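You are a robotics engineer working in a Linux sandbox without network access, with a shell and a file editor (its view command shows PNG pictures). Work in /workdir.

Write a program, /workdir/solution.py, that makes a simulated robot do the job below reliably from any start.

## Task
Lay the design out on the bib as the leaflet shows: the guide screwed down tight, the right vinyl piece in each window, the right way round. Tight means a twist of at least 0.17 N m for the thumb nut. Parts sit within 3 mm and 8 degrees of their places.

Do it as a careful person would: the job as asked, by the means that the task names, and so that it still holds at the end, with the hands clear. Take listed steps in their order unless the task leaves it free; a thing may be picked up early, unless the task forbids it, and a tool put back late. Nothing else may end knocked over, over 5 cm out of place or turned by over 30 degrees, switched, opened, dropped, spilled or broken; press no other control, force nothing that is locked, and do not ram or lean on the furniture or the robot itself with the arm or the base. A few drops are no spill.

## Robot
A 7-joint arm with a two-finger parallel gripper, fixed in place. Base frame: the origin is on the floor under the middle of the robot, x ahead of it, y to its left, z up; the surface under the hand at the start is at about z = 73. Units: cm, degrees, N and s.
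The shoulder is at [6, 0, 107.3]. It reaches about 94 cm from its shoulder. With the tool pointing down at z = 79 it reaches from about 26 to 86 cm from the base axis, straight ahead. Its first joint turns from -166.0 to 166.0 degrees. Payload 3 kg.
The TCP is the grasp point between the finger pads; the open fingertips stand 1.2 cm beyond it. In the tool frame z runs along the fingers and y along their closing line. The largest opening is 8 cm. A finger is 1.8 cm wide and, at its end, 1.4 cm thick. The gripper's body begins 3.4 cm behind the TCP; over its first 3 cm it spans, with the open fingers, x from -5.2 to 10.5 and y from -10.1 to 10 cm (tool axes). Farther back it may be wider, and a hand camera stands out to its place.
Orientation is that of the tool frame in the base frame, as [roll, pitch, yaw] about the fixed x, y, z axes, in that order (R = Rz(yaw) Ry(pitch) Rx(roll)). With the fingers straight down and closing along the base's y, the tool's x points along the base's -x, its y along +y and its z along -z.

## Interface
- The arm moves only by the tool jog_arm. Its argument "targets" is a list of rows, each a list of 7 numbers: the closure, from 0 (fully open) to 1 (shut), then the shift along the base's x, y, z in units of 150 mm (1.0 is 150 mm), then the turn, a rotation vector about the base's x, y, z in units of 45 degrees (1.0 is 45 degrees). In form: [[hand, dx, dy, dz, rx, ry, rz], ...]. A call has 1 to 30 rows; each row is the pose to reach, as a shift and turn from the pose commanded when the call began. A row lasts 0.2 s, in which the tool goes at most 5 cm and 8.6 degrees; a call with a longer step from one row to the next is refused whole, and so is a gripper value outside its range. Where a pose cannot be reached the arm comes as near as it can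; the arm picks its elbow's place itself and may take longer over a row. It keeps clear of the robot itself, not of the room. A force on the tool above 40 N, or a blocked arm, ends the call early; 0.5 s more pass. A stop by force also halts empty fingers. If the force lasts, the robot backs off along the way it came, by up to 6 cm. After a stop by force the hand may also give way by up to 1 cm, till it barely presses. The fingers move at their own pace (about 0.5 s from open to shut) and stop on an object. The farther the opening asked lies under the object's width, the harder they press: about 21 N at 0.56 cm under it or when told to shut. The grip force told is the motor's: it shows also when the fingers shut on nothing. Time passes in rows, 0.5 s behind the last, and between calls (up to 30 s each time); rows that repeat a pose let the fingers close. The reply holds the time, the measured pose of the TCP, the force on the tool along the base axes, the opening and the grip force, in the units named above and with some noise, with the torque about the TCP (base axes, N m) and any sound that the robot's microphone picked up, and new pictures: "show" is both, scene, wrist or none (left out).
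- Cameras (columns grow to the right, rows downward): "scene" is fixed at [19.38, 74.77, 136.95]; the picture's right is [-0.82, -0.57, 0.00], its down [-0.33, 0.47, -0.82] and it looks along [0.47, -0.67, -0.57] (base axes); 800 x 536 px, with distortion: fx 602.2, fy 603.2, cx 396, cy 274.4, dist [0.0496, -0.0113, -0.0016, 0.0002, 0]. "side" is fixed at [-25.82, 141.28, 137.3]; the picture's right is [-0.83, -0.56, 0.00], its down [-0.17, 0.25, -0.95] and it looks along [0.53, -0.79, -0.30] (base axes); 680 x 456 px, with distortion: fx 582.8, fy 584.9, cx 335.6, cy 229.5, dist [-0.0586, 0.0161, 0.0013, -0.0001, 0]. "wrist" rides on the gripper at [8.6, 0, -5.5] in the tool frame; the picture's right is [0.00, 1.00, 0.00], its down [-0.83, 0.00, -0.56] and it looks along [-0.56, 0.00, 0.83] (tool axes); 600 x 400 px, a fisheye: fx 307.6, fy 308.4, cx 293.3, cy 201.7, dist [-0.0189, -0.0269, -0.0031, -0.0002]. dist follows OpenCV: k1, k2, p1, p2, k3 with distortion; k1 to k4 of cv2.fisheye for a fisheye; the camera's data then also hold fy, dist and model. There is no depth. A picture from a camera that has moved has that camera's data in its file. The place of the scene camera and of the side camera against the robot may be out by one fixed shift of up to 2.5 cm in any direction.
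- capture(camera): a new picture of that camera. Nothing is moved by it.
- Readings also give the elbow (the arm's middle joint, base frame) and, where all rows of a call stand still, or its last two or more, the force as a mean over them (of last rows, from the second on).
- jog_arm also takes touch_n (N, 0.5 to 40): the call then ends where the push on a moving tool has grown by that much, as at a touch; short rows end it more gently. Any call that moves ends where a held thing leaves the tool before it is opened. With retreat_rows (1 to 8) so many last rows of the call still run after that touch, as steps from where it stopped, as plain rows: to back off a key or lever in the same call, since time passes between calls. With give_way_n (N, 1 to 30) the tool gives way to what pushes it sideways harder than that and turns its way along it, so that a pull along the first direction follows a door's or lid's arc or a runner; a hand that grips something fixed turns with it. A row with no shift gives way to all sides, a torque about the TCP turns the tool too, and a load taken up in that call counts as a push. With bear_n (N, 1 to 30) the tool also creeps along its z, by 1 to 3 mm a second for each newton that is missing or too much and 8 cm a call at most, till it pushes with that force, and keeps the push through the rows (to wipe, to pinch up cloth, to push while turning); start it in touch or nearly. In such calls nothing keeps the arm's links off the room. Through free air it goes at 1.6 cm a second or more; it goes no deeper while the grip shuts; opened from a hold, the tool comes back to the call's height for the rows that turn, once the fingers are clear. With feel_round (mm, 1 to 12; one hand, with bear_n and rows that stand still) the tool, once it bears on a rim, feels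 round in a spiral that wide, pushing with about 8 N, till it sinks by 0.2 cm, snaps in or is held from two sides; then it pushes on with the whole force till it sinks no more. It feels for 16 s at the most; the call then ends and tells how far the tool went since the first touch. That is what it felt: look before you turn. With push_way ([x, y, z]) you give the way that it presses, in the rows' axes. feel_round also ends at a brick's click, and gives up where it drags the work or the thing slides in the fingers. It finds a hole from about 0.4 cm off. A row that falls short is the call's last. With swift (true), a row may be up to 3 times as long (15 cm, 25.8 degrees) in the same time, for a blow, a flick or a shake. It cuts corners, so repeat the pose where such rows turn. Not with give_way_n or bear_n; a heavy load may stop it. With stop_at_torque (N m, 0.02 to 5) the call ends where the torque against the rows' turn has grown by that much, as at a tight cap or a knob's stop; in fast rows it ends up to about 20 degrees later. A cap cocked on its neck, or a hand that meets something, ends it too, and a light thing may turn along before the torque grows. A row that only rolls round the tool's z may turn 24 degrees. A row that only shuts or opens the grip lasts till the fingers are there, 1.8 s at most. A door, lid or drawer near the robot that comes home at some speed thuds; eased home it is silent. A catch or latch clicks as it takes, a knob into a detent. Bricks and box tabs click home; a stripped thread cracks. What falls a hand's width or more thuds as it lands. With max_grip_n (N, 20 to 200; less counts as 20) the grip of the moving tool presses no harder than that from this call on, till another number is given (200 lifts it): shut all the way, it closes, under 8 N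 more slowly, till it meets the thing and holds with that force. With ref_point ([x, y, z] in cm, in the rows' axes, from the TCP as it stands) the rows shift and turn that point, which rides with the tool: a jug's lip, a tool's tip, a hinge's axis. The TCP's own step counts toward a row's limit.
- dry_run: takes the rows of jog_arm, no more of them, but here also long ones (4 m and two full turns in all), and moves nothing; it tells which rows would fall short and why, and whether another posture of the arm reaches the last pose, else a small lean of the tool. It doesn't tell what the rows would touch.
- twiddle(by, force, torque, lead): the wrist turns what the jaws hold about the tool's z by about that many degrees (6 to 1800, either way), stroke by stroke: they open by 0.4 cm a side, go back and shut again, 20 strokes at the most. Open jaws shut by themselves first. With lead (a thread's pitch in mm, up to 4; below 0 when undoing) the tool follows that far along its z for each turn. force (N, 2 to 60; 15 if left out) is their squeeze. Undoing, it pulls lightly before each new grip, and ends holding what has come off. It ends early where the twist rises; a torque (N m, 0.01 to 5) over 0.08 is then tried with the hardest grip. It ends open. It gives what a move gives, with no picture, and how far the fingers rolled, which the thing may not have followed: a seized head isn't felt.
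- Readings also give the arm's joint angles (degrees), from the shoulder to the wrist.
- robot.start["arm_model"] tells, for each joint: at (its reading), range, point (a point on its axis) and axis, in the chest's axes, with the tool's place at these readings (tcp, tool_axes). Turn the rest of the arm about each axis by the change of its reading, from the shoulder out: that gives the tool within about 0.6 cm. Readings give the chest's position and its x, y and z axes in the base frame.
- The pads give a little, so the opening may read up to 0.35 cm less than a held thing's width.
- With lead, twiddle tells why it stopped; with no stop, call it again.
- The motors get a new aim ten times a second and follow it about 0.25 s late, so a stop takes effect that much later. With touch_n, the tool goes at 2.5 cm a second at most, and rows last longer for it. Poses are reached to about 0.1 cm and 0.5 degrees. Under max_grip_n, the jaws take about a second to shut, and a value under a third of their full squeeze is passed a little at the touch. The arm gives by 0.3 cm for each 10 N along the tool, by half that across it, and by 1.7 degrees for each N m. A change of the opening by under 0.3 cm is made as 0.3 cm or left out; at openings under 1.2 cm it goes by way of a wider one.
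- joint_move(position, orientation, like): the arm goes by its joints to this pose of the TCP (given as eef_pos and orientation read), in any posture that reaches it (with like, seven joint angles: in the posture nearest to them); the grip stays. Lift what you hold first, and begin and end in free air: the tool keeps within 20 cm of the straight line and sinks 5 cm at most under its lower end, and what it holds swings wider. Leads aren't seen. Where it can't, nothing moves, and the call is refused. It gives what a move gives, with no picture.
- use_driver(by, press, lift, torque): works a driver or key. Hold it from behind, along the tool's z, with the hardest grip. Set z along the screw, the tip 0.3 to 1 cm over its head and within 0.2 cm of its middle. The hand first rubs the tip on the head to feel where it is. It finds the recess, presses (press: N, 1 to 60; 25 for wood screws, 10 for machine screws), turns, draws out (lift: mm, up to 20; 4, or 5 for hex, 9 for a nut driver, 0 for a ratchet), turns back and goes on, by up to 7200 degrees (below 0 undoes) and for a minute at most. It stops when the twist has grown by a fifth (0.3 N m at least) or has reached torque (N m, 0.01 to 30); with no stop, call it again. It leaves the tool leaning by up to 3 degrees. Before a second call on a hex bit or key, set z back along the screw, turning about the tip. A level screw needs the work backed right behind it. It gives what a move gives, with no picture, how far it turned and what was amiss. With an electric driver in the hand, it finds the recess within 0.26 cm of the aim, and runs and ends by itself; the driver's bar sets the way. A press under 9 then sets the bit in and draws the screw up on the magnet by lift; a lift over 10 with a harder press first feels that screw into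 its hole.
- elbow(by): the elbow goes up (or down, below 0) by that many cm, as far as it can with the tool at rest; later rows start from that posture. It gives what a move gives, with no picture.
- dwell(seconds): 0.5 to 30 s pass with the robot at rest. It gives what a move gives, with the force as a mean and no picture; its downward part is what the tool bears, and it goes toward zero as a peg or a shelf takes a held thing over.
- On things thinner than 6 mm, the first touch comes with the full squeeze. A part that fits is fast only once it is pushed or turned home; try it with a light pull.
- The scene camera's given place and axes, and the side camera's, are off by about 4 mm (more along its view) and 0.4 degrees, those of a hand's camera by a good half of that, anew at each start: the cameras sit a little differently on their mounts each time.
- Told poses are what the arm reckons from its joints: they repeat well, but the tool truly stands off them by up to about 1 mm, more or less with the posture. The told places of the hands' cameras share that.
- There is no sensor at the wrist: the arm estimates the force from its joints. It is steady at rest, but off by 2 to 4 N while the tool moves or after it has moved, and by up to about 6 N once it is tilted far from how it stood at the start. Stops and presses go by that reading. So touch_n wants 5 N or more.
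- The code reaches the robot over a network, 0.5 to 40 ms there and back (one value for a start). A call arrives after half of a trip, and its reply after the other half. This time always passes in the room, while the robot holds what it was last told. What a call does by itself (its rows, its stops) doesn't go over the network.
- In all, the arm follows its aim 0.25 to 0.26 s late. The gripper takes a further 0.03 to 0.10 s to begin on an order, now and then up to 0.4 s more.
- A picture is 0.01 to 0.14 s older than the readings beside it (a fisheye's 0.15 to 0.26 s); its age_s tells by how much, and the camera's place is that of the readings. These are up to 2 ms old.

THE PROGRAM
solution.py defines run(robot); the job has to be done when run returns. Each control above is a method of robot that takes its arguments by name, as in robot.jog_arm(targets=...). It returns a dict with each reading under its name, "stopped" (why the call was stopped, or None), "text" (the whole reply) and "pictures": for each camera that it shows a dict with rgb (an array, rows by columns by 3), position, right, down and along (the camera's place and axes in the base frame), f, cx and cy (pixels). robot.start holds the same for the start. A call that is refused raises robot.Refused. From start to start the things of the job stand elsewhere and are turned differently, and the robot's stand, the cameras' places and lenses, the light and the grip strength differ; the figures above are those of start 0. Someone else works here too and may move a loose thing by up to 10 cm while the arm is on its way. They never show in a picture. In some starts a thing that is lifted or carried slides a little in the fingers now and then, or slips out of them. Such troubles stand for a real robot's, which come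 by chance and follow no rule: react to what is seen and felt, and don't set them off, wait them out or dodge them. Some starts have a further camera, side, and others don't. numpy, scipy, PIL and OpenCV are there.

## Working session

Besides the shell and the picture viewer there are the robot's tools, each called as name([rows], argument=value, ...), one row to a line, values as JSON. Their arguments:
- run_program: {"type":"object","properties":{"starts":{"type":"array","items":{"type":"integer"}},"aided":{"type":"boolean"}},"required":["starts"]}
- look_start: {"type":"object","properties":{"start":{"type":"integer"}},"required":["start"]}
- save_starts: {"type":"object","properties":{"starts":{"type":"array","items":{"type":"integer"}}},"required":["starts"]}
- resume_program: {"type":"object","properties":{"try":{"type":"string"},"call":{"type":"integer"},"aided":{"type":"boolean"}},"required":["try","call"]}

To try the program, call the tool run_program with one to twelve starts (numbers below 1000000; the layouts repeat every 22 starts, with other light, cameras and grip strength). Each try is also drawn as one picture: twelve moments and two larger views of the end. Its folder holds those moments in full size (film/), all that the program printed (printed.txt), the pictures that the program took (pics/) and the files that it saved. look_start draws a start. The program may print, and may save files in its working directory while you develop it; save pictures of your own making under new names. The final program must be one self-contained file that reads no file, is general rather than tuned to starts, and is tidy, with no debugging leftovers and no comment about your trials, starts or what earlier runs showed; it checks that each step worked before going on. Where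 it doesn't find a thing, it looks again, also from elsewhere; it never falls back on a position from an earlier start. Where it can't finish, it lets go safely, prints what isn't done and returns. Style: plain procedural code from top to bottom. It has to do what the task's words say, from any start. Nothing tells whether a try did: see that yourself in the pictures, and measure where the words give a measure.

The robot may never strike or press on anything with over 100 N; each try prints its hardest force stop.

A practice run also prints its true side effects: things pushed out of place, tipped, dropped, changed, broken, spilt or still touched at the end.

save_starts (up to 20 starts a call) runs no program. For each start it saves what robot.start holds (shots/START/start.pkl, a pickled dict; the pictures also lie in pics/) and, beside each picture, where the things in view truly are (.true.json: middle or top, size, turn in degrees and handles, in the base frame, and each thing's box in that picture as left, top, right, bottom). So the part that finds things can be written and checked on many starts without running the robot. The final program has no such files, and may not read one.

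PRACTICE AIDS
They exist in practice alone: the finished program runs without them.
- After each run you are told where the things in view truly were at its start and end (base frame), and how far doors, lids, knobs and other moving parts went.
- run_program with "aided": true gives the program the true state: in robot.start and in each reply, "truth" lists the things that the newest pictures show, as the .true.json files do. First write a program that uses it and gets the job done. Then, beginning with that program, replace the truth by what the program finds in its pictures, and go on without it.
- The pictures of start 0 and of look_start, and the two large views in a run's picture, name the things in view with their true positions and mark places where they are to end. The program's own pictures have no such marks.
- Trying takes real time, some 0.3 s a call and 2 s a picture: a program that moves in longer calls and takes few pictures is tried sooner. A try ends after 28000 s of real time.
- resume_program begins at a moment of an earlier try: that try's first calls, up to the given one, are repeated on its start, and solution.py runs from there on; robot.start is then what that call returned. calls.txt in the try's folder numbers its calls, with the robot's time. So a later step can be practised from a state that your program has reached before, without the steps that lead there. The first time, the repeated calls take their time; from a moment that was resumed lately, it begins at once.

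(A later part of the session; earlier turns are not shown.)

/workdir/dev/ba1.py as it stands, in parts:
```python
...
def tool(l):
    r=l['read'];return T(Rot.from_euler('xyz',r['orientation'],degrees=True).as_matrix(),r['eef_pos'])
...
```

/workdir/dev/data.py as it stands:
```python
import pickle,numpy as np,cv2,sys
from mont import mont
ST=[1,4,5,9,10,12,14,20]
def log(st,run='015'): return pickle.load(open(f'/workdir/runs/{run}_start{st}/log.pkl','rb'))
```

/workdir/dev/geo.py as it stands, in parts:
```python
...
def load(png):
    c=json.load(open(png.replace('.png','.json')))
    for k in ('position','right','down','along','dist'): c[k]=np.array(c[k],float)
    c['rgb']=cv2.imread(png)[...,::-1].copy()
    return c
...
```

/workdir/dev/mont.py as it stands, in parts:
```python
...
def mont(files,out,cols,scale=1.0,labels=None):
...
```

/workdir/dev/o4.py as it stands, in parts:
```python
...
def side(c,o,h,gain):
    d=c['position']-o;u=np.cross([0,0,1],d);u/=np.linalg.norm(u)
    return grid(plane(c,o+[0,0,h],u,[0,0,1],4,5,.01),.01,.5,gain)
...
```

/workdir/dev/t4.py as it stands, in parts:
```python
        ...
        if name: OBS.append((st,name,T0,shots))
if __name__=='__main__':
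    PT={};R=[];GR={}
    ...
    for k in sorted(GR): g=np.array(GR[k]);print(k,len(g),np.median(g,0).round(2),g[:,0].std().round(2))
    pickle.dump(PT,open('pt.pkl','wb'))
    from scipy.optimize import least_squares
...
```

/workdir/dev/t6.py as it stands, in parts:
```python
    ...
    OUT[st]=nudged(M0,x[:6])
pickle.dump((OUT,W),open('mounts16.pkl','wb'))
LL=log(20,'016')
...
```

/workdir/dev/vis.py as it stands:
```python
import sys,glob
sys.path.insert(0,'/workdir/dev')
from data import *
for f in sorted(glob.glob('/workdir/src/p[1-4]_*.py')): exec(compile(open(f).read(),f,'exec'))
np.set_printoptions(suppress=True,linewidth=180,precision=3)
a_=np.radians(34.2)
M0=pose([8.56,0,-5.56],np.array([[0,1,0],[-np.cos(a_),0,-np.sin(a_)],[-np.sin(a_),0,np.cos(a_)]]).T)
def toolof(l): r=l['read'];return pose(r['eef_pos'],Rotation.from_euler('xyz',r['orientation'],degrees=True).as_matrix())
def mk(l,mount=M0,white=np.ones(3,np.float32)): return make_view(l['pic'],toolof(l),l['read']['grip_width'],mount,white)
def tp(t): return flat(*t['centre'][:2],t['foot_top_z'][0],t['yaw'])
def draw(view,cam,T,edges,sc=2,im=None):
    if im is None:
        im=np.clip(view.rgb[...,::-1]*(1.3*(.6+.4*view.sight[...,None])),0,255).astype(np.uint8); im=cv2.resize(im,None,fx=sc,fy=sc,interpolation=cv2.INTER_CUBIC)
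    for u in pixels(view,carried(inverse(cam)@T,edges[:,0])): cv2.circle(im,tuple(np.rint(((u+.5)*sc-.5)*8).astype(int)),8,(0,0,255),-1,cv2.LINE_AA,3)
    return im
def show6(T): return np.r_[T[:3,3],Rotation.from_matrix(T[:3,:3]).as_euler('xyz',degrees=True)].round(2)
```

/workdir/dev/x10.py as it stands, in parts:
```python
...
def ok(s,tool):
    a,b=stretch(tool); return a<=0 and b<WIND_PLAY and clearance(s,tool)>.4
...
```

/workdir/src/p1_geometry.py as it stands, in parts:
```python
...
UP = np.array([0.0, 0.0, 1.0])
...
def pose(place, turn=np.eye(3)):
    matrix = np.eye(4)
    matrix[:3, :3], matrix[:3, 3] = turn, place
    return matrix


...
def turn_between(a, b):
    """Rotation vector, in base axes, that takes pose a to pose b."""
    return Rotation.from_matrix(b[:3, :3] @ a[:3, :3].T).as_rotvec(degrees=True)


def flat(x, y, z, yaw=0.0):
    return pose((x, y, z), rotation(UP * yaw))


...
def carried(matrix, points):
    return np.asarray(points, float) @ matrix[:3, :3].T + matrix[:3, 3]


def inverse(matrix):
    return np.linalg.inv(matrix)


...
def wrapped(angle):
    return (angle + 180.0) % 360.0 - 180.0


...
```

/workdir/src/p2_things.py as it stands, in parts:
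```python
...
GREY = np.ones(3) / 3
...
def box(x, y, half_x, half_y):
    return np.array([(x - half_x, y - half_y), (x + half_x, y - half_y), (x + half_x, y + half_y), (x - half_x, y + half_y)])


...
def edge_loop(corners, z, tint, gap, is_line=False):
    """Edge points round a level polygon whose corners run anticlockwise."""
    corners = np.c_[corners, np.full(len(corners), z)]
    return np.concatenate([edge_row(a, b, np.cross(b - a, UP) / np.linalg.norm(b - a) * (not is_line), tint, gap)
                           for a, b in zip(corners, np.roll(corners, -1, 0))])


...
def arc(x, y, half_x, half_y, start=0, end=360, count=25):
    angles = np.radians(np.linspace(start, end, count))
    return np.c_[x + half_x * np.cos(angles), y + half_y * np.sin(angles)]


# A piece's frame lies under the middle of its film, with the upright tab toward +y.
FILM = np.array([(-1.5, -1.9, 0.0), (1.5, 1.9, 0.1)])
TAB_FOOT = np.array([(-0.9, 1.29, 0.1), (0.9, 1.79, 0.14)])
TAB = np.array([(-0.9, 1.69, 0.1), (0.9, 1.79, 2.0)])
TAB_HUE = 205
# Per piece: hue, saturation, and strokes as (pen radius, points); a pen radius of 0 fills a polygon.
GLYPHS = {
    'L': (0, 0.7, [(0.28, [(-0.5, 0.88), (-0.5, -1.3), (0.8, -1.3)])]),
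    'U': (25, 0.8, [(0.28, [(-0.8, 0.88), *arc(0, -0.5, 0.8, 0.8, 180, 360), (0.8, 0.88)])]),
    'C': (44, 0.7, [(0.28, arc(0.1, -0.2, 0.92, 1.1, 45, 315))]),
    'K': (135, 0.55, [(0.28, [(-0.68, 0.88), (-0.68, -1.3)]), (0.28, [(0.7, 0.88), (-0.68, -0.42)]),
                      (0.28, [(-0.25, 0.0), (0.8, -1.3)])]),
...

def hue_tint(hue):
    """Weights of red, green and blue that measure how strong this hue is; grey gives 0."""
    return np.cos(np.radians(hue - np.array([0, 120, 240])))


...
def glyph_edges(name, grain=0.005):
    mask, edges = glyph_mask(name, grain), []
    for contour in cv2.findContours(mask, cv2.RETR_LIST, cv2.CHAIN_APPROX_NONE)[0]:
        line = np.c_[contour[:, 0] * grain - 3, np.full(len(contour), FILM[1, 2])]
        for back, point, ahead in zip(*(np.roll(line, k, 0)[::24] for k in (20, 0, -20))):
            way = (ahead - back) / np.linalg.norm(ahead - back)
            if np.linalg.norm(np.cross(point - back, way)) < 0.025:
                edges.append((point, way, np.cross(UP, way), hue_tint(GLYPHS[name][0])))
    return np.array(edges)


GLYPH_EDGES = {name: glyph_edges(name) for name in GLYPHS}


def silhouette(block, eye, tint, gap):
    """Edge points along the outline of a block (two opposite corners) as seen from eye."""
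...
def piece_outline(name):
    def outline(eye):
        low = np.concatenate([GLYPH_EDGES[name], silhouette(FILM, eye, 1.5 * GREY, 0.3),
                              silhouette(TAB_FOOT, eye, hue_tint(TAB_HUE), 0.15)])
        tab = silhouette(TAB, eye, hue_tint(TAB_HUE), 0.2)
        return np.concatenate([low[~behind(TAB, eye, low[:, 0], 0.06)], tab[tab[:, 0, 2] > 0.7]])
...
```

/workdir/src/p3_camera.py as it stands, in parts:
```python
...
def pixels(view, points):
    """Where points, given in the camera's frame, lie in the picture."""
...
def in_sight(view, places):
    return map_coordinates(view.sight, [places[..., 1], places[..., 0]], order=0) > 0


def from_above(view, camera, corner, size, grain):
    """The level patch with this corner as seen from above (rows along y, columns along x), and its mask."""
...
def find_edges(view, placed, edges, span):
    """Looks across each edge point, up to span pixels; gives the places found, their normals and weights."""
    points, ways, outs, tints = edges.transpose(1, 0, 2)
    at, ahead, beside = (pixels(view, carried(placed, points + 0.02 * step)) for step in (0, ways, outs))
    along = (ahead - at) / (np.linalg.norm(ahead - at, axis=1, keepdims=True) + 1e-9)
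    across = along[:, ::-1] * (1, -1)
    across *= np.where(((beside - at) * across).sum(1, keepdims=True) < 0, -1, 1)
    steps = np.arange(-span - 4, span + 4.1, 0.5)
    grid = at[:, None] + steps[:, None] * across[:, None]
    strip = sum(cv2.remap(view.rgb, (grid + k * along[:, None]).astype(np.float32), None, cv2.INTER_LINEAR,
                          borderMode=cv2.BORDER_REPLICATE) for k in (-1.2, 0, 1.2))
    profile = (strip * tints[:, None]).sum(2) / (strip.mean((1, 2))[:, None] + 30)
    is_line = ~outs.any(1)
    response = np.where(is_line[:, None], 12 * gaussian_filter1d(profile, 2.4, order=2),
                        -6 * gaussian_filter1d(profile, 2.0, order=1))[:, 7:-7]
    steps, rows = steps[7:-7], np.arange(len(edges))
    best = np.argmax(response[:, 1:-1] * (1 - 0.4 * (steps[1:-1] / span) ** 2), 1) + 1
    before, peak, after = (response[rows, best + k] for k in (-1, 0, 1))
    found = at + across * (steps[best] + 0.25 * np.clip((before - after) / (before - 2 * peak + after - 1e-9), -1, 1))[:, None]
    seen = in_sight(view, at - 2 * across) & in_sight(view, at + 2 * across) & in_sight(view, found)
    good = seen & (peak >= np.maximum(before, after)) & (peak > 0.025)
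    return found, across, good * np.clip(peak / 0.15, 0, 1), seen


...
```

View /workdir/dev/a.png

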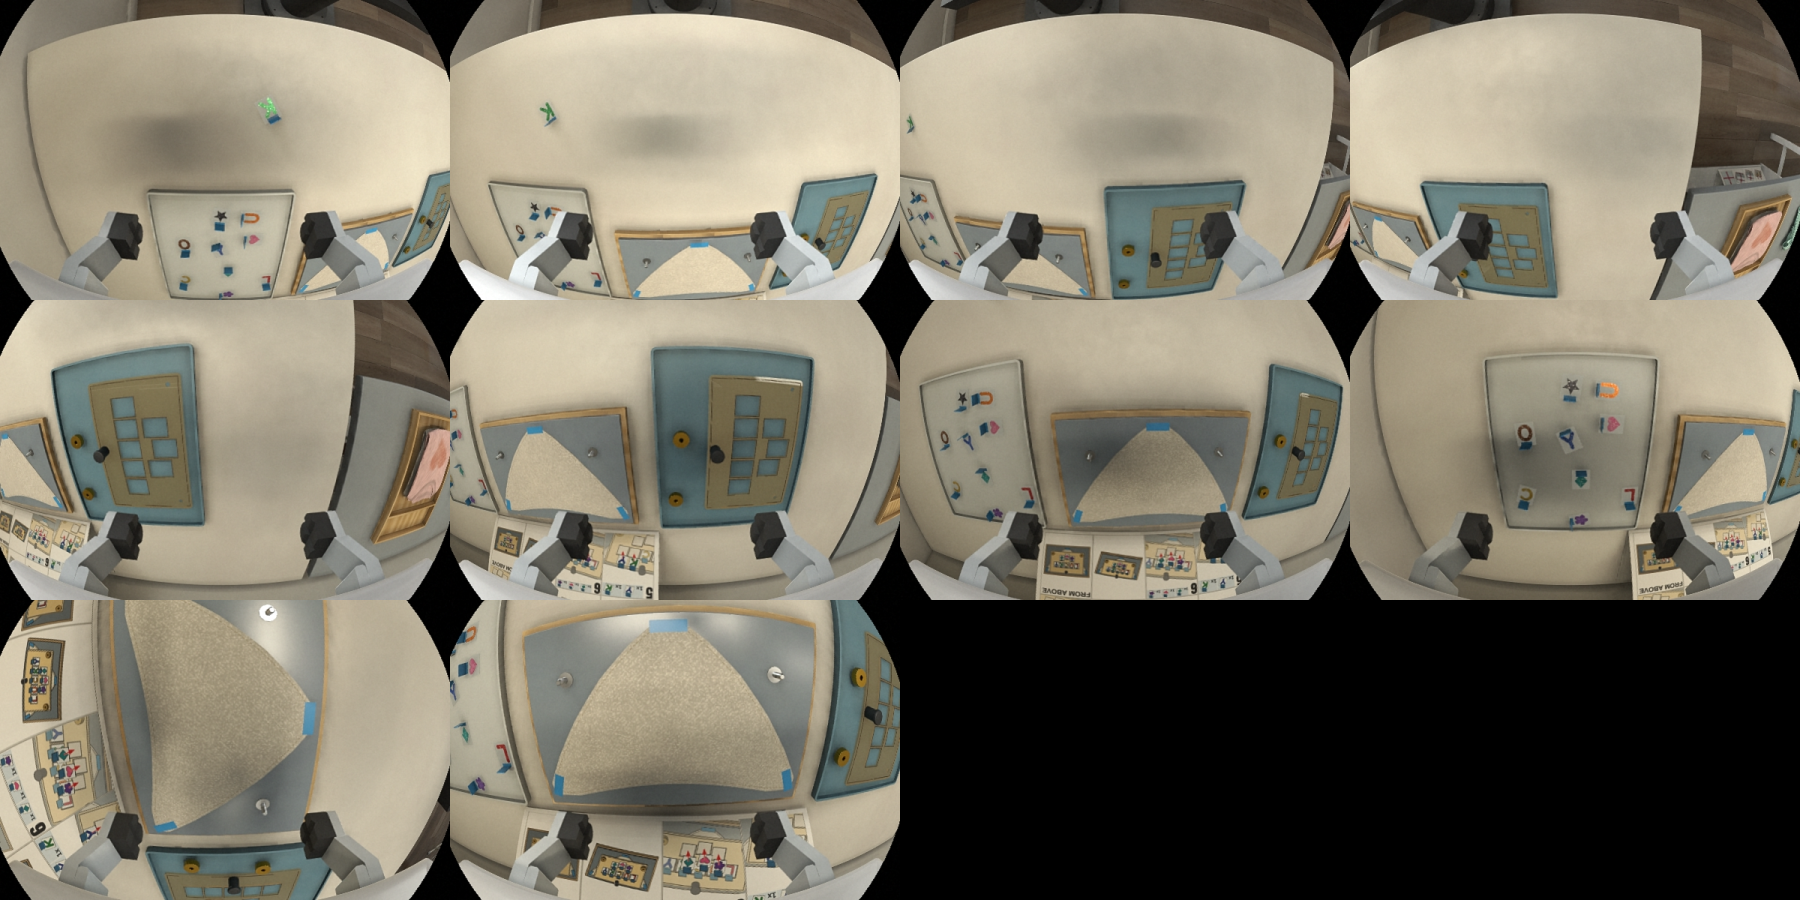

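```bash
cd /workdir/dev; cat > t7.py <<'E'
from vis import *
MM,W=pickle.load(open('mounts16.pkl','rb'))
S16=(9,10,12,18,20,23)
LOG={st:log(st,'016') for st in S16}
def letter(v,cam,T0):
    im,m=from_above(v,inverse(T0)@cam,np.array([-1.2,-1.5,0.1]),(2.4,2.6),.04)
    hsv=cv2.cvtColor(im/255,cv2.COLOR_RGB2HSV).reshape(-1,3);k=hsv[:,1]>.4
    if k.mean()<.1: return None
    return max('LUCKY',key=lambda n:(abs(wrapped(hsv[k,0]-GLYPHS[n][0]))<9).sum())
OBS=[]
for st in S16:
    G={}
    for l in LOG[st]:
        if 'vinyl' in l['tag']: G.setdefault(l['tag'].rsplit('|',1)[0],{})[l['tag'].rsplit('|',1)[1]]=l
    for tag,ls in G.items():
        if 'near' not in ls: continue
        n,x,y,z,yaw,d,pitch=tag.split('|');T0=flat(float(x),float(y),float(z),float(yaw))
        shots={k:(v,v.tool@MM[st]) for k,v in ((k,mk(l,MM[st],W[st])) for k,l in ls.items())}
        name=n.split()[1]
        if name=='letter': name=letter(*shots['near'],T0)
        if name: OBS.append((st,name,T0,shots,float(d),float(pitch),ls))
if __name__=='__main__':
    l=LOG[9][0];p=l['pic'];print(show6(inverse(toolof(l))@pose(p['position'],np.array([p['right'],p['down'],p['along']]).T)),show6(M0))
    l=LOG[10][0];p=l['pic'];print(show6(inverse(toolof(l))@pose(p['position'],np.array([p['right'],p['down'],p['along']]).T)))
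    PT={};R=[];GR={};ims=[]
    for st,name,T0,sh,d_,p_,ls in OBS:
        shots=[sh['hover'],sh['near']]
        T,q=fit(piece_outline(name),T0,shots,(.2,.2,.2,.01,.01,2),(6,4,2,2))
        T1,q1=fit(piece_outline(name),T,shots[-1:],(.3,.3,.3,.01,.01,2),(2,2))
        R.append(np.r_[T[:3,3]-T0[:3,3],turn_between(T0,T)[2],q,T1[:3,3]-T[:3,3]])
        if q<.6: print(st,name,R[-1])
        for v,cam in shots[-1:]:
            pl=inverse(cam)@T;eye=inverse(pl)[:3,3];E=piece_outline(name)(eye)
            if len(ims)<28:
                im=draw(v,cam,T,E,2);u=pixels(v,carried(inverse(cam),T[:3,3]+UP*.5));ims.append(cv2.getRectSubPix(im,(260,240),tuple(map(float,u*2))))
            f,n,w,seen=find_edges(v,pl,E,2)
            at=pixels(v,carried(pl,E[:,0]));o=E[:,2]/np.linalg.norm(E[:,2],axis=1,keepdims=True)
            isg=np.all(np.isclose(E[:,3],hue_tint(GLYPHS[name][0])),1)
            sc=((pixels(v,carried(pl,E[:,0]+.01*o))-at)*n).sum(1)/.01
            d=((f-at)*n).sum(1)
            for e,dd,ss,ww,g,sn in zip(E,d,sc,w,isg,seen):
                if g: 
                    if ww>0: PT.setdefault(name,{}).setdefault(tuple(e[[0,2],:2].ravel().round(4)),[]).append(dd/ss)
                if sn:
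                    s=np.sign(eye[0]);key=('glyph',name,()) if g else ('film' if e[3,0]>0 else 'foot' if e[0,2]<.5 else 'tab',int(np.argmax(abs(e[1]))),tuple(int(a) for a in e[2]*[s,1,1]))
                    GR.setdefault(key,[]).append((dd,ww))
    mont(ims,'a.png',7)
    R=np.array(R);print(len(R),R.mean(0),R.std(0))
    for k in sorted(GR): g=np.array(GR[k]);ok=g[:,1]>0;print(k,len(g),'found %.2f'%ok.mean(),np.median(g[ok],0).round(2),g[ok,0].std().round(2))
    exec(open('t4.py').read().split("pickle.dump(PT,open('pt.pkl','wb'))")[1].replace('\n    ','\n'))
E
python t7.py
```

```text
[  8.62   0.05  -5.57 -34.23   0.06  90.01] [  8.56   0.    -5.56 -34.2    0.    90.  ]
[  8.56   0.1   -5.56 -34.29   0.09  89.91]
9 L [-0.003 -0.04   0.098 -0.645  0.574  0.03   0.009 -0.029]
9 Y [-0.039  0.021  0.081 -0.28   0.535  0.005  0.    -0.008]
9 flower [-0.006 -0.011  0.068  0.228  0.51  -0.02  -0.014  0.055]
10 L [ 0.014 -0.196  0.151  0.735  0.459  0.002 -0.041  0.004]
10 flower [ 0.007 -0.066  0.083  0.657  0.556 -0.004 -0.005 -0.003]
10 Y [ 0.015 -0.011  0.059 -0.19   0.561  0.    -0.013 -0.009]
10 diamond [-0.038 -0.028  0.09   0.087  0.537 -0.036  0.002  0.029]
12 L [-0.119 -0.02   0.006 -0.42   0.502 -0.02  -0.03   0.044]
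12 flower [-0.019  0.047 -0.018  0.074  0.487 -0.01  -0.     0.012]
12 C [-0.021  0.077 -0.038 -1.775  0.585 -0.036 -0.033  0.042]
18 diamond [ 0.024  0.017  0.083  0.538  0.563  0.005 -0.003 -0.006]
18 Y [ 0.045 -0.007  0.171 -0.36   0.438  0.012 -0.003  0.003]
20 L [-0.028  0.132  0.019  0.029  0.496  0.005 -0.034 -0.021]
20 Y [-0.028  0.101  0.046 -0.221  0.555 -0.012  0.018 -0.023]
23 Y [-0.024 -0.     0.107 -0.024  0.565  0.038 -0.007 -0.033]
23 C [ 0.071 -0.06   0.1    0.147  0.555  0.012  0.     0.006]
23 L [-0.071  0.07   0.081 -0.486  0.589 -0.007  0.013  0.012]
46 [-0.01   0.022  0.043 -0.163  0.616 -0.006 -0.009  0.011] [0.036 0.06  0.052 0.506 0.076 0.019 0.021 0.028]
('film', 0, (0, -1, 1)) 429 found 0.86 [0.1 1. ] 0.23
('film', 0, (0, 1, -1)) 70 found 0.83 [0.22 1.  ] 0.37
('film', 0, (0, 1, 1)) 321 found 0.87 [0.11 1.  ] 0.35
('film', 1, (-1, 0, 1)) 536 found 0.86 [-0.07  1.  ] 0.27
('film', 1, (1, 0, -1)) 585 found 0.65 [-0.36  1.  ] 0.45
('foot', 0, (0, -1, -1)) 24 found 0.50 [-0.11  1.  ] 0.31
('foot', 0, (0, -1, 1)) 528 found 0.43 [-0.09  1.  ] 0.42
('foot', 1, (-1, 0, 1)) 88 found 0.23 [-0.46  0.97] 0.43
('foot', 1, (1, 0, -1)) 91 found 0.43 [-0.46  1.  ] 0.3
('glyph', 'C', ()) 364 found 0.68 [0.04 1.  ] 0.32
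('glyph', 'K', ()) 486 found 0.70 [-0.01  1.  ] 0.37
('glyph', 'L', ()) 325 found 0.63 [-0.02  1.  ] 0.29
('glyph', 'U', ()) 570 found 0.72 [0.06 1.  ] 0.23
('glyph', 'Y', ()) 376 found 0.49 [-0.07  1.  ] 0.48
('glyph', 'diamond', ()) 258 found 0.62 [-0.07  1.  ] 0.36
('glyph', 'flower', ()) 312 found 0.55 [-0.03  1.  ] 0.41
('glyph', 'heart', ()) 282 found 0.69 [-0.13  1.  ] 0.33
('tab', 0, (0, -1, 1)) 207 found 0.45 [0.62 1.  ] 0.35
('tab', 0, (0, 1, 1)) 324 found 0.60 [0.41 1.  ] 0.33
('tab', 2, (-1, -1, 0)) 138 found 0.58 [0.64 1.  ] 0.46
('tab', 2, (-1, 1, 0)) 60 found 0.57 [0.44 1.  ] 0.54
('tab', 2, (1, -1, 0)) 138 found 0.38 [1.03 0.86] 0.56
('tab', 2, (1, 1, 0)) 216 found 0.40 [0.15 1.  ] 0.25
U 95 now 0.001 0.010 [ 0.282  0.799  0.873 -0.49   0.815  0.001] rms 0.009
L 65 now 0.001 0.011 [ 0.281 -0.507  0.869 -1.299  0.793] rms 0.008
heart 47 now -0.012 0.014 [ -1.33    0.575   0.084   0.6   -44.379  -0.006] rms 0.011
K 81 now 0.002 0.017 [ 0.282 -0.698  0.87  -1.29   0.69  -0.488 -0.211  0.787] rms 0.009
diamond 42 now -0.009 0.017 [ 1.188  1.057 -0.214 -1.608 -0.005] rms 0.015
Y 59 now -0.004 0.026 [ 0.276  0.779  0.854 -0.311 -1.28  -0.   ] rms 0.015
flower 60 now -0.002 0.020 [ 0.472 -0.006 -0.207  0.824 45.16 ] rms 0.019
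C 82 now 0.003 0.015 [ 0.286  0.101 -0.203  0.937  1.091 48.373] rms 0.007
```

View /workdir/dev/a.png

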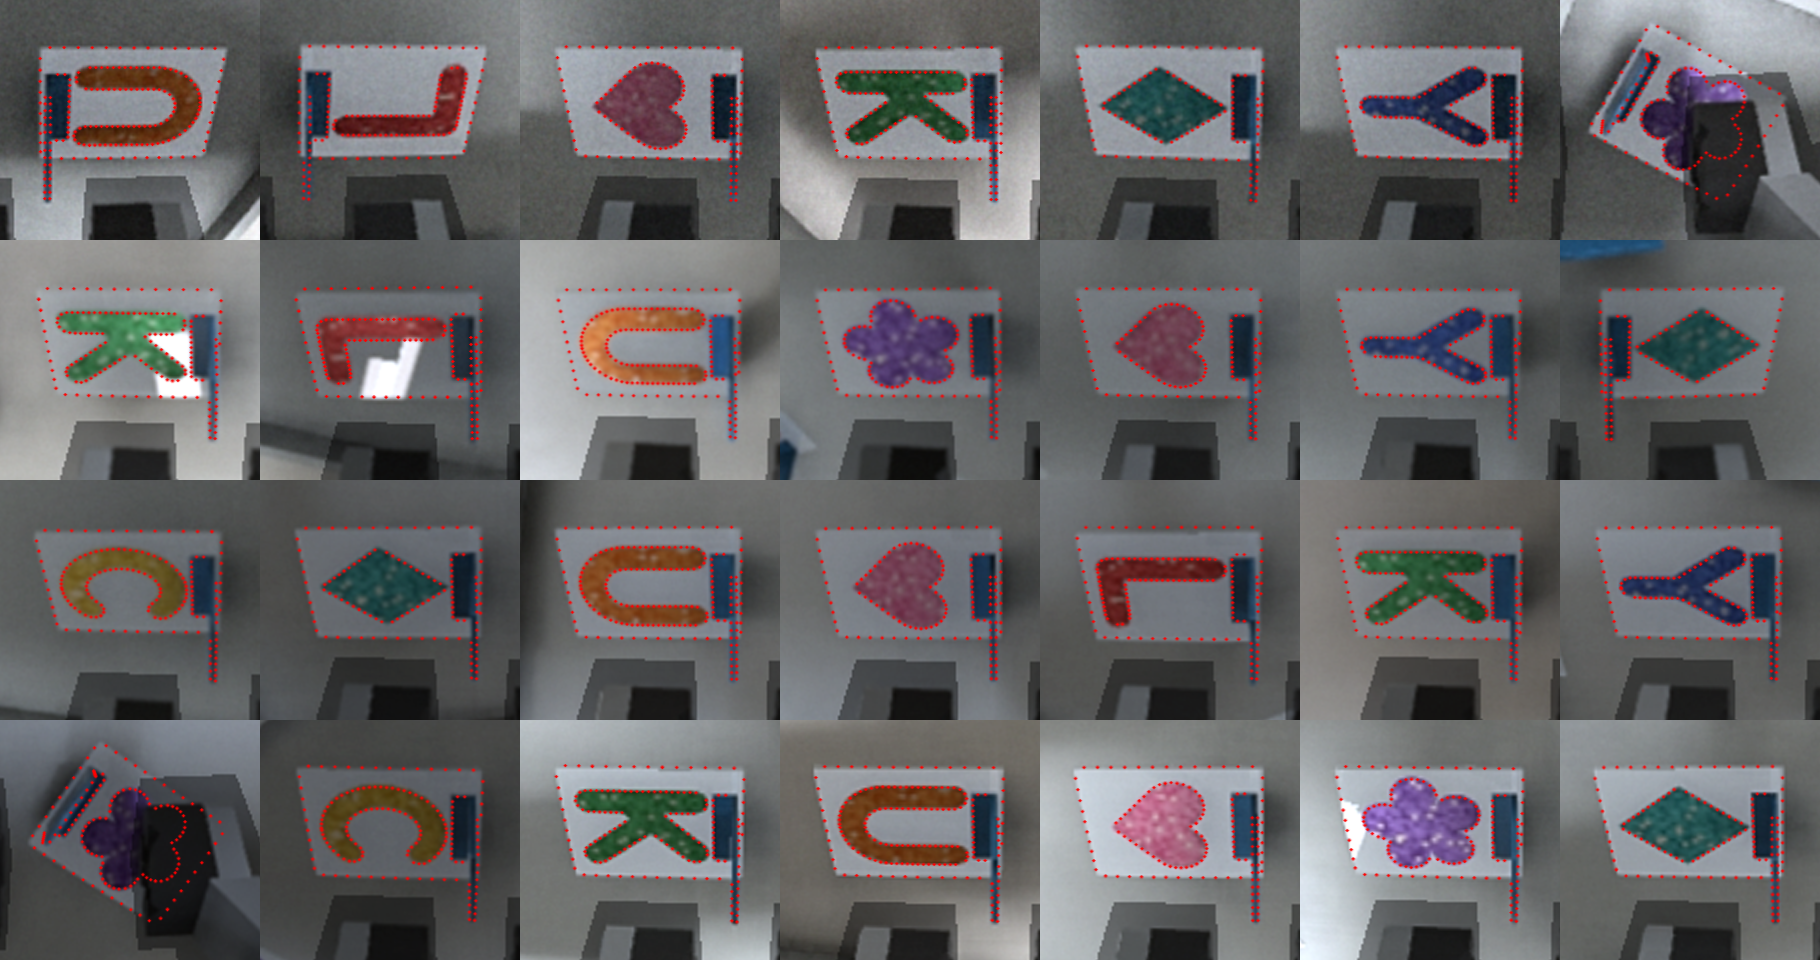

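```bash
cd /workdir; python - <<'E'
p='src/p3_camera.py';s=open(p).read()
old=s[s.index("    steps, rows = steps[7:-7]"):s.index("    return found, across")]
new='''    steps, before, peaks, after = steps[8:-8], response[:, :-2], response[:, 1:-1], response[:, 2:]
    peaks = peaks * (peaks >= np.maximum(before, after))
    best = np.argmax(peaks * (1 - 0.4 * (steps / span) ** 2), 1)
    before, peak, after = (part[np.arange(len(edges)), best] for part in (before, peaks, after))
    between = np.clip((before - after) / (before - 2 * peak + after - 1e-9), -1, 1)
    found = at + across * (steps[best] + 0.25 * between)[:, None]
    seen = in_sight(view, at - 2 * across) & in_sight(view, at + 2 * across) & in_sight(view, found)
    good = seen & (peak > 0.025)
'''
open(p,'w').write(s.replace(old,new))
E
cd dev; python t6.py; python t7.py
```

```text
9 8 mount [-0.169 -0.022 -0.055 -0.02  -0.344  0.029] G [ 72.94  44.6   73.89  -0.02  -0.02 178.04] truth [72.9 44.5] res [0.014 0.006 0.015 0.071 0.051 0.032] q [0.99 0.99 0.99 0.99 0.99 0.99 0.99 0.99]
10 8 mount [ 0.261 -0.017 -0.046 -0.153 -0.298 -0.008] G [71.55 46.59 73.91 -0.04  0.06 -8.12] truth [71.6 46.7] res [0.013 0.011 0.014 0.097 0.078 0.04 ] q [0.97 0.99 0.97 0.99 0.99 0.98 0.99 0.99]
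12 8 mount [-0.135 -0.033 -0.112 -0.091 -0.252  0.046] G [ 69.93  35.26  73.86  -0.1   -0.11 179.97] truth [70.  35.1] res [0.024 0.015 0.025 0.037 0.063 0.039] q [0.99 0.99 0.99 0.99 0.99 0.99 0.99 0.99]
18 8 mount [-0.019 -0.051  0.226 -0.106 -0.096  0.017] G [ 69.26  35.58  73.94  -0.02   0.03 178.03] truth [69.2 35.5] res [0.012 0.016 0.008 0.071 0.033 0.023] q [0.99 0.99 0.99 0.99 0.99 0.98 0.99 0.99]
20 5 mount [ 0.112 -0.022 -0.02  -0.079  0.076  0.237] G [  71.35   34.99   73.87   -0.     -0.15 -179.32] truth [71.5 34.9] res [0.006 0.012 0.017 0.036 0.043 0.022] q [0.99 1.   0.99 0.98 0.99 0.99 0.99 0.99]
23 8 mount [-0.035  0.011  0.151  0.065 -0.044 -0.117] G [ 69.69  46.46  73.91  -0.04  -0.   177.92] truth [69.7 46.4] res [0.015 0.012 0.013 0.078 0.055 0.038] q [0.99 0.99 0.99 0.99 0.99 0.98 1.   0.99]
[  8.62   0.05  -5.57 -34.23   0.06  90.01] [  8.56   0.    -5.56 -34.2    0.    90.  ]
[  8.56   0.1   -5.56 -34.29   0.09  89.91]
46 [-0.012  0.024  0.037 -0.237  0.853 -0.008 -0.012  0.013] [0.036 0.061 0.049 0.492 0.074 0.022 0.025 0.033]
('film', 0, (0, -1, 1)) 429 found 0.98 [0.15 1.  ] 0.24
('film', 0, (0, 1, -1)) 70 found 1.00 [0.36 1.  ] 0.39
('film', 0, (0, 1, 1)) 302 found 1.00 [0.15 1.  ] 0.38
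('film', 1, (-1, 0, 1)) 536 found 1.00 [-0.06  1.  ] 0.49
('film', 1, (1, 0, -1)) 584 found 0.94 [-0.49  1.  ] 0.63
('foot', 0, (0, -1, -1)) 24 found 0.88 [-0.15  1.  ] 0.37
('foot', 0, (0, -1, 1)) 528 found 0.84 [-0.37  0.92] 0.64
('foot', 1, (-1, 0, 1)) 88 found 0.89 [-0.87  0.89] 0.79
('foot', 1, (1, 0, -1)) 91 found 0.97 [-0.48  1.  ] 0.59
('glyph', 'C', ()) 365 found 1.00 [0.05 1.  ] 0.43
('glyph', 'K', ()) 486 found 1.00 [-0.01  1.  ] 0.46
('glyph', 'L', ()) 325 found 1.00 [0.03 1.  ] 0.38
('glyph', 'U', ()) 570 found 1.00 [0.08 1.  ] 0.31
('glyph', 'Y', ()) 376 found 0.98 [-0.26  1.  ] 0.69
('glyph', 'diamond', ()) 258 found 1.00 [-0.27  1.  ] 0.57
('glyph', 'flower', ()) 312 found 1.00 [-0.08  1.  ] 0.61
('glyph', 'heart', ()) 282 found 1.00 [-0.23  1.  ] 0.41
('tab', 0, (0, -1, 1)) 171 found 0.94 [0.77 1.  ] 0.42
('tab', 0, (0, 1, 1)) 324 found 1.00 [0.5 1. ] 0.5
('tab', 2, (-1, -1, 0)) 162 found 0.99 [0.95 1.  ] 0.44
('tab', 2, (-1, 1, 0)) 60 found 0.97 [0.42 1.  ] 0.84
('tab', 2, (1, -1, 0)) 114 found 0.67 [1.15 0.87] 0.56
('tab', 2, (1, 1, 0)) 216 found 0.99 [0.29 1.  ] 0.79
U 95 now 0.003 0.011 [ 0.285  0.798  0.872 -0.496  0.809  0.   ] rms 0.011
L 65 now 0.004 0.018 [ 0.281 -0.516  0.87  -1.296  0.847] rms 0.008
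heart 47 now -0.012 0.015 [ -1.329   0.575   0.084   0.6   -44.493  -0.007] rms 0.011
K 81 now 0.002 0.020 [ 0.283 -0.702  0.861 -1.288  0.679 -0.518 -0.215  0.789] rms 0.011
diamond 43 now -0.016 0.026 [ 1.165  1.055 -0.21  -1.62  -0.005] rms 0.022
Y 64 now -0.013 0.036 [ 0.271  0.764  0.837 -0.319 -1.288 -0.001] rms 0.025
flower 63 now -0.005 0.025 [ 0.461 -0.012 -0.203  0.84  44.759] rms 0.020
C 82 now 0.002 0.019 [ 0.287  0.107 -0.204  0.945  1.088 49.723] rms 0.007
```

```bash
cd /workdir; python - <<'E'
p='src/p2_things.py';s=open(p).read()
s=s.replace('''    """Weights of red, green and blue that measure how strong this hue is; grey gives 0."""
    return np.cos(np.radians(hue - np.array([0, 120, 240])))''','''    """Weights of red, green and blue that tell a patch of this hue from a lighter grey."""
    return np.cos(np.radians(hue - np.array([0, 120, 240]))) - KK * GREY''')
s=s.replace("TAB_HUE = 205","TAB_HUE = 205\nimport os;KK=float(os.environ.get('KK',1))")
s=s.replace("silhouette(FILM, eye, 1.5 * GREY, 0.3)","FILM_EDGES")
s=s.replace("GLYPH_EDGES = {name: glyph_edges(name) for name in GLYPHS}","GLYPH_EDGES = {name: glyph_edges(name) for name in GLYPHS}\nFILM_EDGES = edge_loop(box(0, 0, 1.5, 1.9), FILM[1, 2], 1.5 * GREY, 0.3)")
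open(p,'w').write(s)
E
cd dev; sed -i "s/'film' if e\[3,0\]>0/'film' if e[3].min()>0/" t7.py; for k in 0.7 1.5; do KK=$k python t7.py | tail -n +3; done
```

```text
46 [-0.017  0.018  0.049 -0.029  0.925 -0.008 -0.01   0.016] [0.041 0.059 0.044 0.439 0.052 0.019 0.024 0.032]
('film', 0, (0, -1, 0)) 429 found 0.98 [-0.04  1.  ] 0.23
('film', 0, (0, 1, 0)) 416 found 1.00 [0.37 1.  ] 0.29
('film', 1, (-1, 0, 0)) 536 found 1.00 [0.05 1.  ] 0.45
('film', 1, (1, 0, 0)) 584 found 0.98 [0.54 1.  ] 0.67
('foot', 0, (0, -1, -1)) 24 found 1.00 [0.18 1.  ] 0.08
('foot', 0, (0, -1, 1)) 528 found 1.00 [0.1 1. ] 0.21
('foot', 1, (-1, 0, 1)) 88 found 1.00 [-0.42  1.  ] 0.38
('foot', 1, (1, 0, -1)) 91 found 1.00 [-0.2  1. ] 0.43
('glyph', 'C', ()) 365 found 1.00 [0.14 1.  ] 0.41
('glyph', 'K', ()) 486 found 1.00 [0.18 1.  ] 0.35
('glyph', 'L', ()) 325 found 1.00 [0.14 1.  ] 0.49
('glyph', 'U', ()) 570 found 0.99 [0.18 1.  ] 0.23
('glyph', 'Y', ()) 376 found 1.00 [0.1 1. ] 0.49
('glyph', 'diamond', ()) 258 found 1.00 [0.11 1.  ] 0.22
('glyph', 'flower', ()) 312 found 1.00 [0.18 1.  ] 0.37
('glyph', 'heart', ()) 282 found 1.00 [-0.17  1.  ] 0.41
('tab', 0, (0, -1, 1)) 261 found 0.93 [0.57 1.  ] 0.35
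('tab', 0, (0, 1, 1)) 288 found 1.00 [0.31 1.  ] 0.28
('tab', 2, (-1, -1, 0)) 102 found 1.00 [0.34 1.  ] 0.3
('tab', 2, (-1, 1, 0)) 84 found 1.00 [0.12 1.  ] 0.41
('tab', 2, (1, -1, 0)) 174 found 0.31 [1.2 0.4] 0.64
('tab', 2, (1, 1, 0)) 192 found 1.00 [-0.18  1.  ] 0.25
U 95 now 0.009 0.008 [ 0.29   0.8    0.875 -0.476  0.82   0.002] rms 0.007
L 65 now 0.009 0.020 [ 0.286 -0.521  0.878 -1.293  0.841] rms 0.009
heart 47 now -0.010 0.013 [ -1.322   0.575   0.086   0.605 -46.955   0.002] rms 0.011
K 81 now 0.010 0.015 [ 0.292 -0.69   0.877 -1.278  0.69  -0.508 -0.208  0.783] rms 0.008
diamond 43 now 0.005 0.009 [ 1.217  1.077 -0.193 -1.622  0.001] rms 0.007
Y 64 now 0.006 0.026 [ 0.287  0.784  0.875 -0.298 -1.273  0.007] rms 0.018
flower 63 now 0.008 0.017 [ 0.477 -0.004 -0.197  0.837 44.873] rms 0.015
C 82 now 0.006 0.018 [ 0.291  0.115 -0.199  0.946  1.087 49.718] rms 0.008
46 [-0.017  0.018  0.049 -0.     0.926 -0.008 -0.009  0.016] [0.041 0.059 0.044 0.439 0.053 0.019 0.025 0.032]
('film', 0, (0, -1, 0)) 429 found 0.98 [-0.05  1.  ] 0.23
('film', 0, (0, 1, 0)) 416 found 1.00 [0.39 1.  ] 0.28
('film', 1, (-1, 0, 0)) 536 found 1.00 [0.06 1.  ] 0.45
('film', 1, (1, 0, 0)) 584 found 0.98 [0.53 1.  ] 0.66
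('foot', 0, (0, -1, -1)) 24 found 1.00 [0.2 1. ] 0.1
('foot', 0, (0, -1, 1)) 528 found 1.00 [0.09 1.  ] 0.19
('foot', 1, (-1, 0, 1)) 88 found 1.00 [-0.39  1.  ] 0.39
('foot', 1, (1, 0, -1)) 91 found 1.00 [-0.2  1. ] 0.43
('glyph', 'C', ()) 365 found 1.00 [0.17 1.  ] 0.43
('glyph', 'K', ()) 486 found 1.00 [0.2 1. ] 0.36
('glyph', 'L', ()) 325 found 1.00 [0.14 1.  ] 0.52
('glyph', 'U', ()) 570 found 1.00 [0.21 1.  ] 0.25
('glyph', 'Y', ()) 376 found 1.00 [0.15 1.  ] 0.46
('glyph', 'diamond', ()) 258 found 1.00 [0.16 1.  ] 0.21
('glyph', 'flower', ()) 312 found 1.00 [0.22 1.  ] 0.36
('glyph', 'heart', ()) 282 found 0.99 [-0.15  1.  ] 0.51
('tab', 0, (0, -1, 1)) 261 found 0.94 [0.48 1.  ] 0.43
('tab', 0, (0, 1, 1)) 288 found 1.00 [0.24 1.  ] 0.27
('tab', 2, (-1, -1, 0)) 102 found 0.99 [0.26 1.  ] 0.34
('tab', 2, (-1, 1, 0)) 84 found 1.00 [0.02 1.  ] 0.41
('tab', 2, (1, -1, 0)) 174 found 0.20 [0.64 1.  ] 0.63
('tab', 2, (1, 1, 0)) 192 found 1.00 [-0.25  1.  ] 0.27
U 95 now 0.011 0.008 [ 0.292  0.8    0.873 -0.475  0.821  0.002] rms 0.006
L 65 now 0.011 0.021 [ 0.289 -0.522  0.874 -1.293  0.834] rms 0.009
heart 47 now -0.008 0.012 [ -1.323   0.577   0.088   0.605 -46.988   0.002] rms 0.010
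K 81 now 0.011 0.015 [ 0.293 -0.69   0.879 -1.277  0.69  -0.508 -0.208  0.782] rms 0.008
diamond 43 now 0.007 0.008 [ 1.222  1.081 -0.192 -1.622  0.001] rms 0.006
Y 64 now 0.009 0.023 [ 0.289  0.785  0.877 -0.297 -1.273  0.007] rms 0.015
flower 63 now 0.010 0.015 [ 0.479 -0.004 -0.196  0.837 44.89 ] rms 0.013
C 82 now 0.008 0.019 [ 0.293  0.112 -0.198  0.946  1.087 49.661] rms 0.009
```

```bash
cd /workdir; python - <<'E'
p='src/p2_things.py';s=open(p).read()
s=s.replace(" - KK * GREY"," - GREY").replace("\nimport os;KK=float(os.environ.get('KK',1))","")
a=s.index("FILM = np.array");b=s.index("def hue_tint")
s=s[:a]+'''FILM_TOP, GLYPH_TOP = 0.1, 0.14
TAB_FOOT = np.array([(-0.89, 1.28, 0.12), (0.89, 1.8, 0.17)])
TAB = np.array([(-0.9, 1.69, 0.12), (0.9, 1.8, 2.05)])
TAB_HUE = 205
# Per piece: hue, saturation, and strokes as (pen radius, points); a pen radius of 0 fills a polygon.
GLYPHS = {
    'L': (0, 0.7, [(0.29, [(-0.52, 0.88), (-0.52, -1.28), (0.83, -1.28)])]),
    'U': (25, 0.8, [(0.29, [(-0.8, 0.88), *arc(0, -0.48, 0.8, 0.81, 180, 360), (0.8, 0.88)])]),
    'C': (44, 0.7, [(0.29, arc(0.11, -0.2, 0.95, 1.08, 50, 310))]),
    'K': (135, 0.55, [(0.29, [(-0.69, 0.88), (-0.69, -1.28)]), (0.29, [(0.69, 0.88), (-0.69, -0.5)]),
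                      (0.29, [(-0.21, 0.0), (0.78, -1.28)])]),
    'Y': (225, 0.6, [(0.29, [(-0.78, 0.88), (0, -0.3), (0.78, 0.88)]), (0.29, [(0, -0.3), (0, -1.28)])]),
    'flower': (271, 0.5, [(0.48, [petal, (0, -0.2)]) for petal in arc(0, -0.2, 0.84, 0.84, 45, 333, 5)]),
    'heart': (336, 0.45, [(0, [(0, -1.32), *arc(0.58, 0.09, 0.6, 0.6, -47, 164), *arc(-0.58, 0.09, 0.6, 0.6, 16, 227)])]),
    'diamond': (180, 0.6, [(0, [(0, 1.22), (-1.08, -0.2), (0, -1.62), (1.08, -0.2)])]),
    'ring': (21, 0.5, [(0.29, arc(0, -0.2, 0.88, 1.1, count=37))]),
}


'''+s[b:]
s=s.replace("np.full(len(contour), FILM[1, 2])","np.full(len(contour), GLYPH_TOP)").replace("box(0, 0, 1.5, 1.9), FILM[1, 2]","box(0, 0, 1.51, 1.91), FILM_TOP")
open(p,'w').write(s)
E
cd dev; python t7.py | tail -n +3
```

```text
46 [-0.014  0.022 -0.003  0.016  0.933 -0.01  -0.01   0.017] [0.033 0.055 0.045 0.448 0.049 0.019 0.022 0.026]
('film', 0, (0, -1, 0)) 429 found 0.98 [0.04 1.  ] 0.24
('film', 0, (0, 1, 0)) 409 found 1.00 [0.21 1.  ] 0.28
('film', 1, (-1, 0, 0)) 536 found 1.00 [0.41 1.  ] 0.42
('film', 1, (1, 0, 0)) 584 found 1.00 [0.03 1.  ] 0.64
('foot', 0, (0, -1, -1)) 24 found 1.00 [-0.16  1.  ] 0.1
('foot', 0, (0, -1, 1)) 528 found 1.00 [-0.19  1.  ] 0.2
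('foot', 1, (-1, 0, 1)) 88 found 1.00 [-0.24  1.  ] 0.3
('foot', 1, (1, 0, -1)) 91 found 1.00 [-0.12  1.  ] 0.37
('glyph', 'C', ()) 362 found 1.00 [0.05 1.  ] 0.32
('glyph', 'K', ()) 510 found 1.00 [0.06 1.  ] 0.3
('glyph', 'L', ()) 350 found 1.00 [-0.02  1.  ] 0.42
('glyph', 'U', ()) 582 found 1.00 [0.03 1.  ] 0.25
('glyph', 'Y', ()) 387 found 1.00 [-0.  1.] 0.37
('glyph', 'diamond', ()) 252 found 1.00 [0.05 1.  ] 0.25
('glyph', 'flower', ()) 322 found 1.00 [-0.02  1.  ] 0.37
('glyph', 'heart', ()) 282 found 1.00 [0.03 1.  ] 0.47
('tab', 0, (0, -1, 1)) 270 found 0.94 [0.45 1.  ] 0.39
('tab', 0, (0, 1, 1)) 288 found 1.00 [0.09 1.  ] 0.3
('tab', 2, (-1, -1, 0)) 112 found 1.00 [0.13 1.  ] 0.37
('tab', 2, (-1, 1, 0)) 98 found 1.00 [-0.03  1.  ] 0.37
('tab', 2, (1, -1, 0)) 210 found 0.22 [0.69 0.93] 0.65
('tab', 2, (1, 1, 0)) 224 found 1.00 [-0.36  1.  ] 0.25
U 97 now 0.002 0.007 [ 0.292  0.798  0.876 -0.483  0.809  0.001] rms 0.007
L 70 now -0.001 0.016 [ 0.286 -0.539  0.884 -1.283  0.833] rms 0.008
heart 47 now 0.001 0.013 [ -1.322   0.578   0.092   0.602 -45.992  -0.008] rms 0.012
K 85 now 0.003 0.011 [ 0.292 -0.699  0.884 -1.278  0.687 -0.493 -0.215  0.777] rms 0.008
diamond 42 now 0.001 0.008 [ 1.222  1.081 -0.195 -1.622 -0.005] rms 0.006
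Y 66 now -0.003 0.020 [ 0.29   0.786  0.878 -0.297 -1.273 -0.002] rms 0.019
flower 65 now -0.001 0.016 [ 0.478 -0.007 -0.198  0.841 44.879] rms 0.014
C 81 now 0.004 0.012 [ 0.293  0.097 -0.199  0.946  1.085 49.764] rms 0.009/workdir/src/p2_things.py:89: RuntimeWarning: invalid value encountered in divide
  way = (ahead - back) / np.linalg.norm(ahead - back)
```

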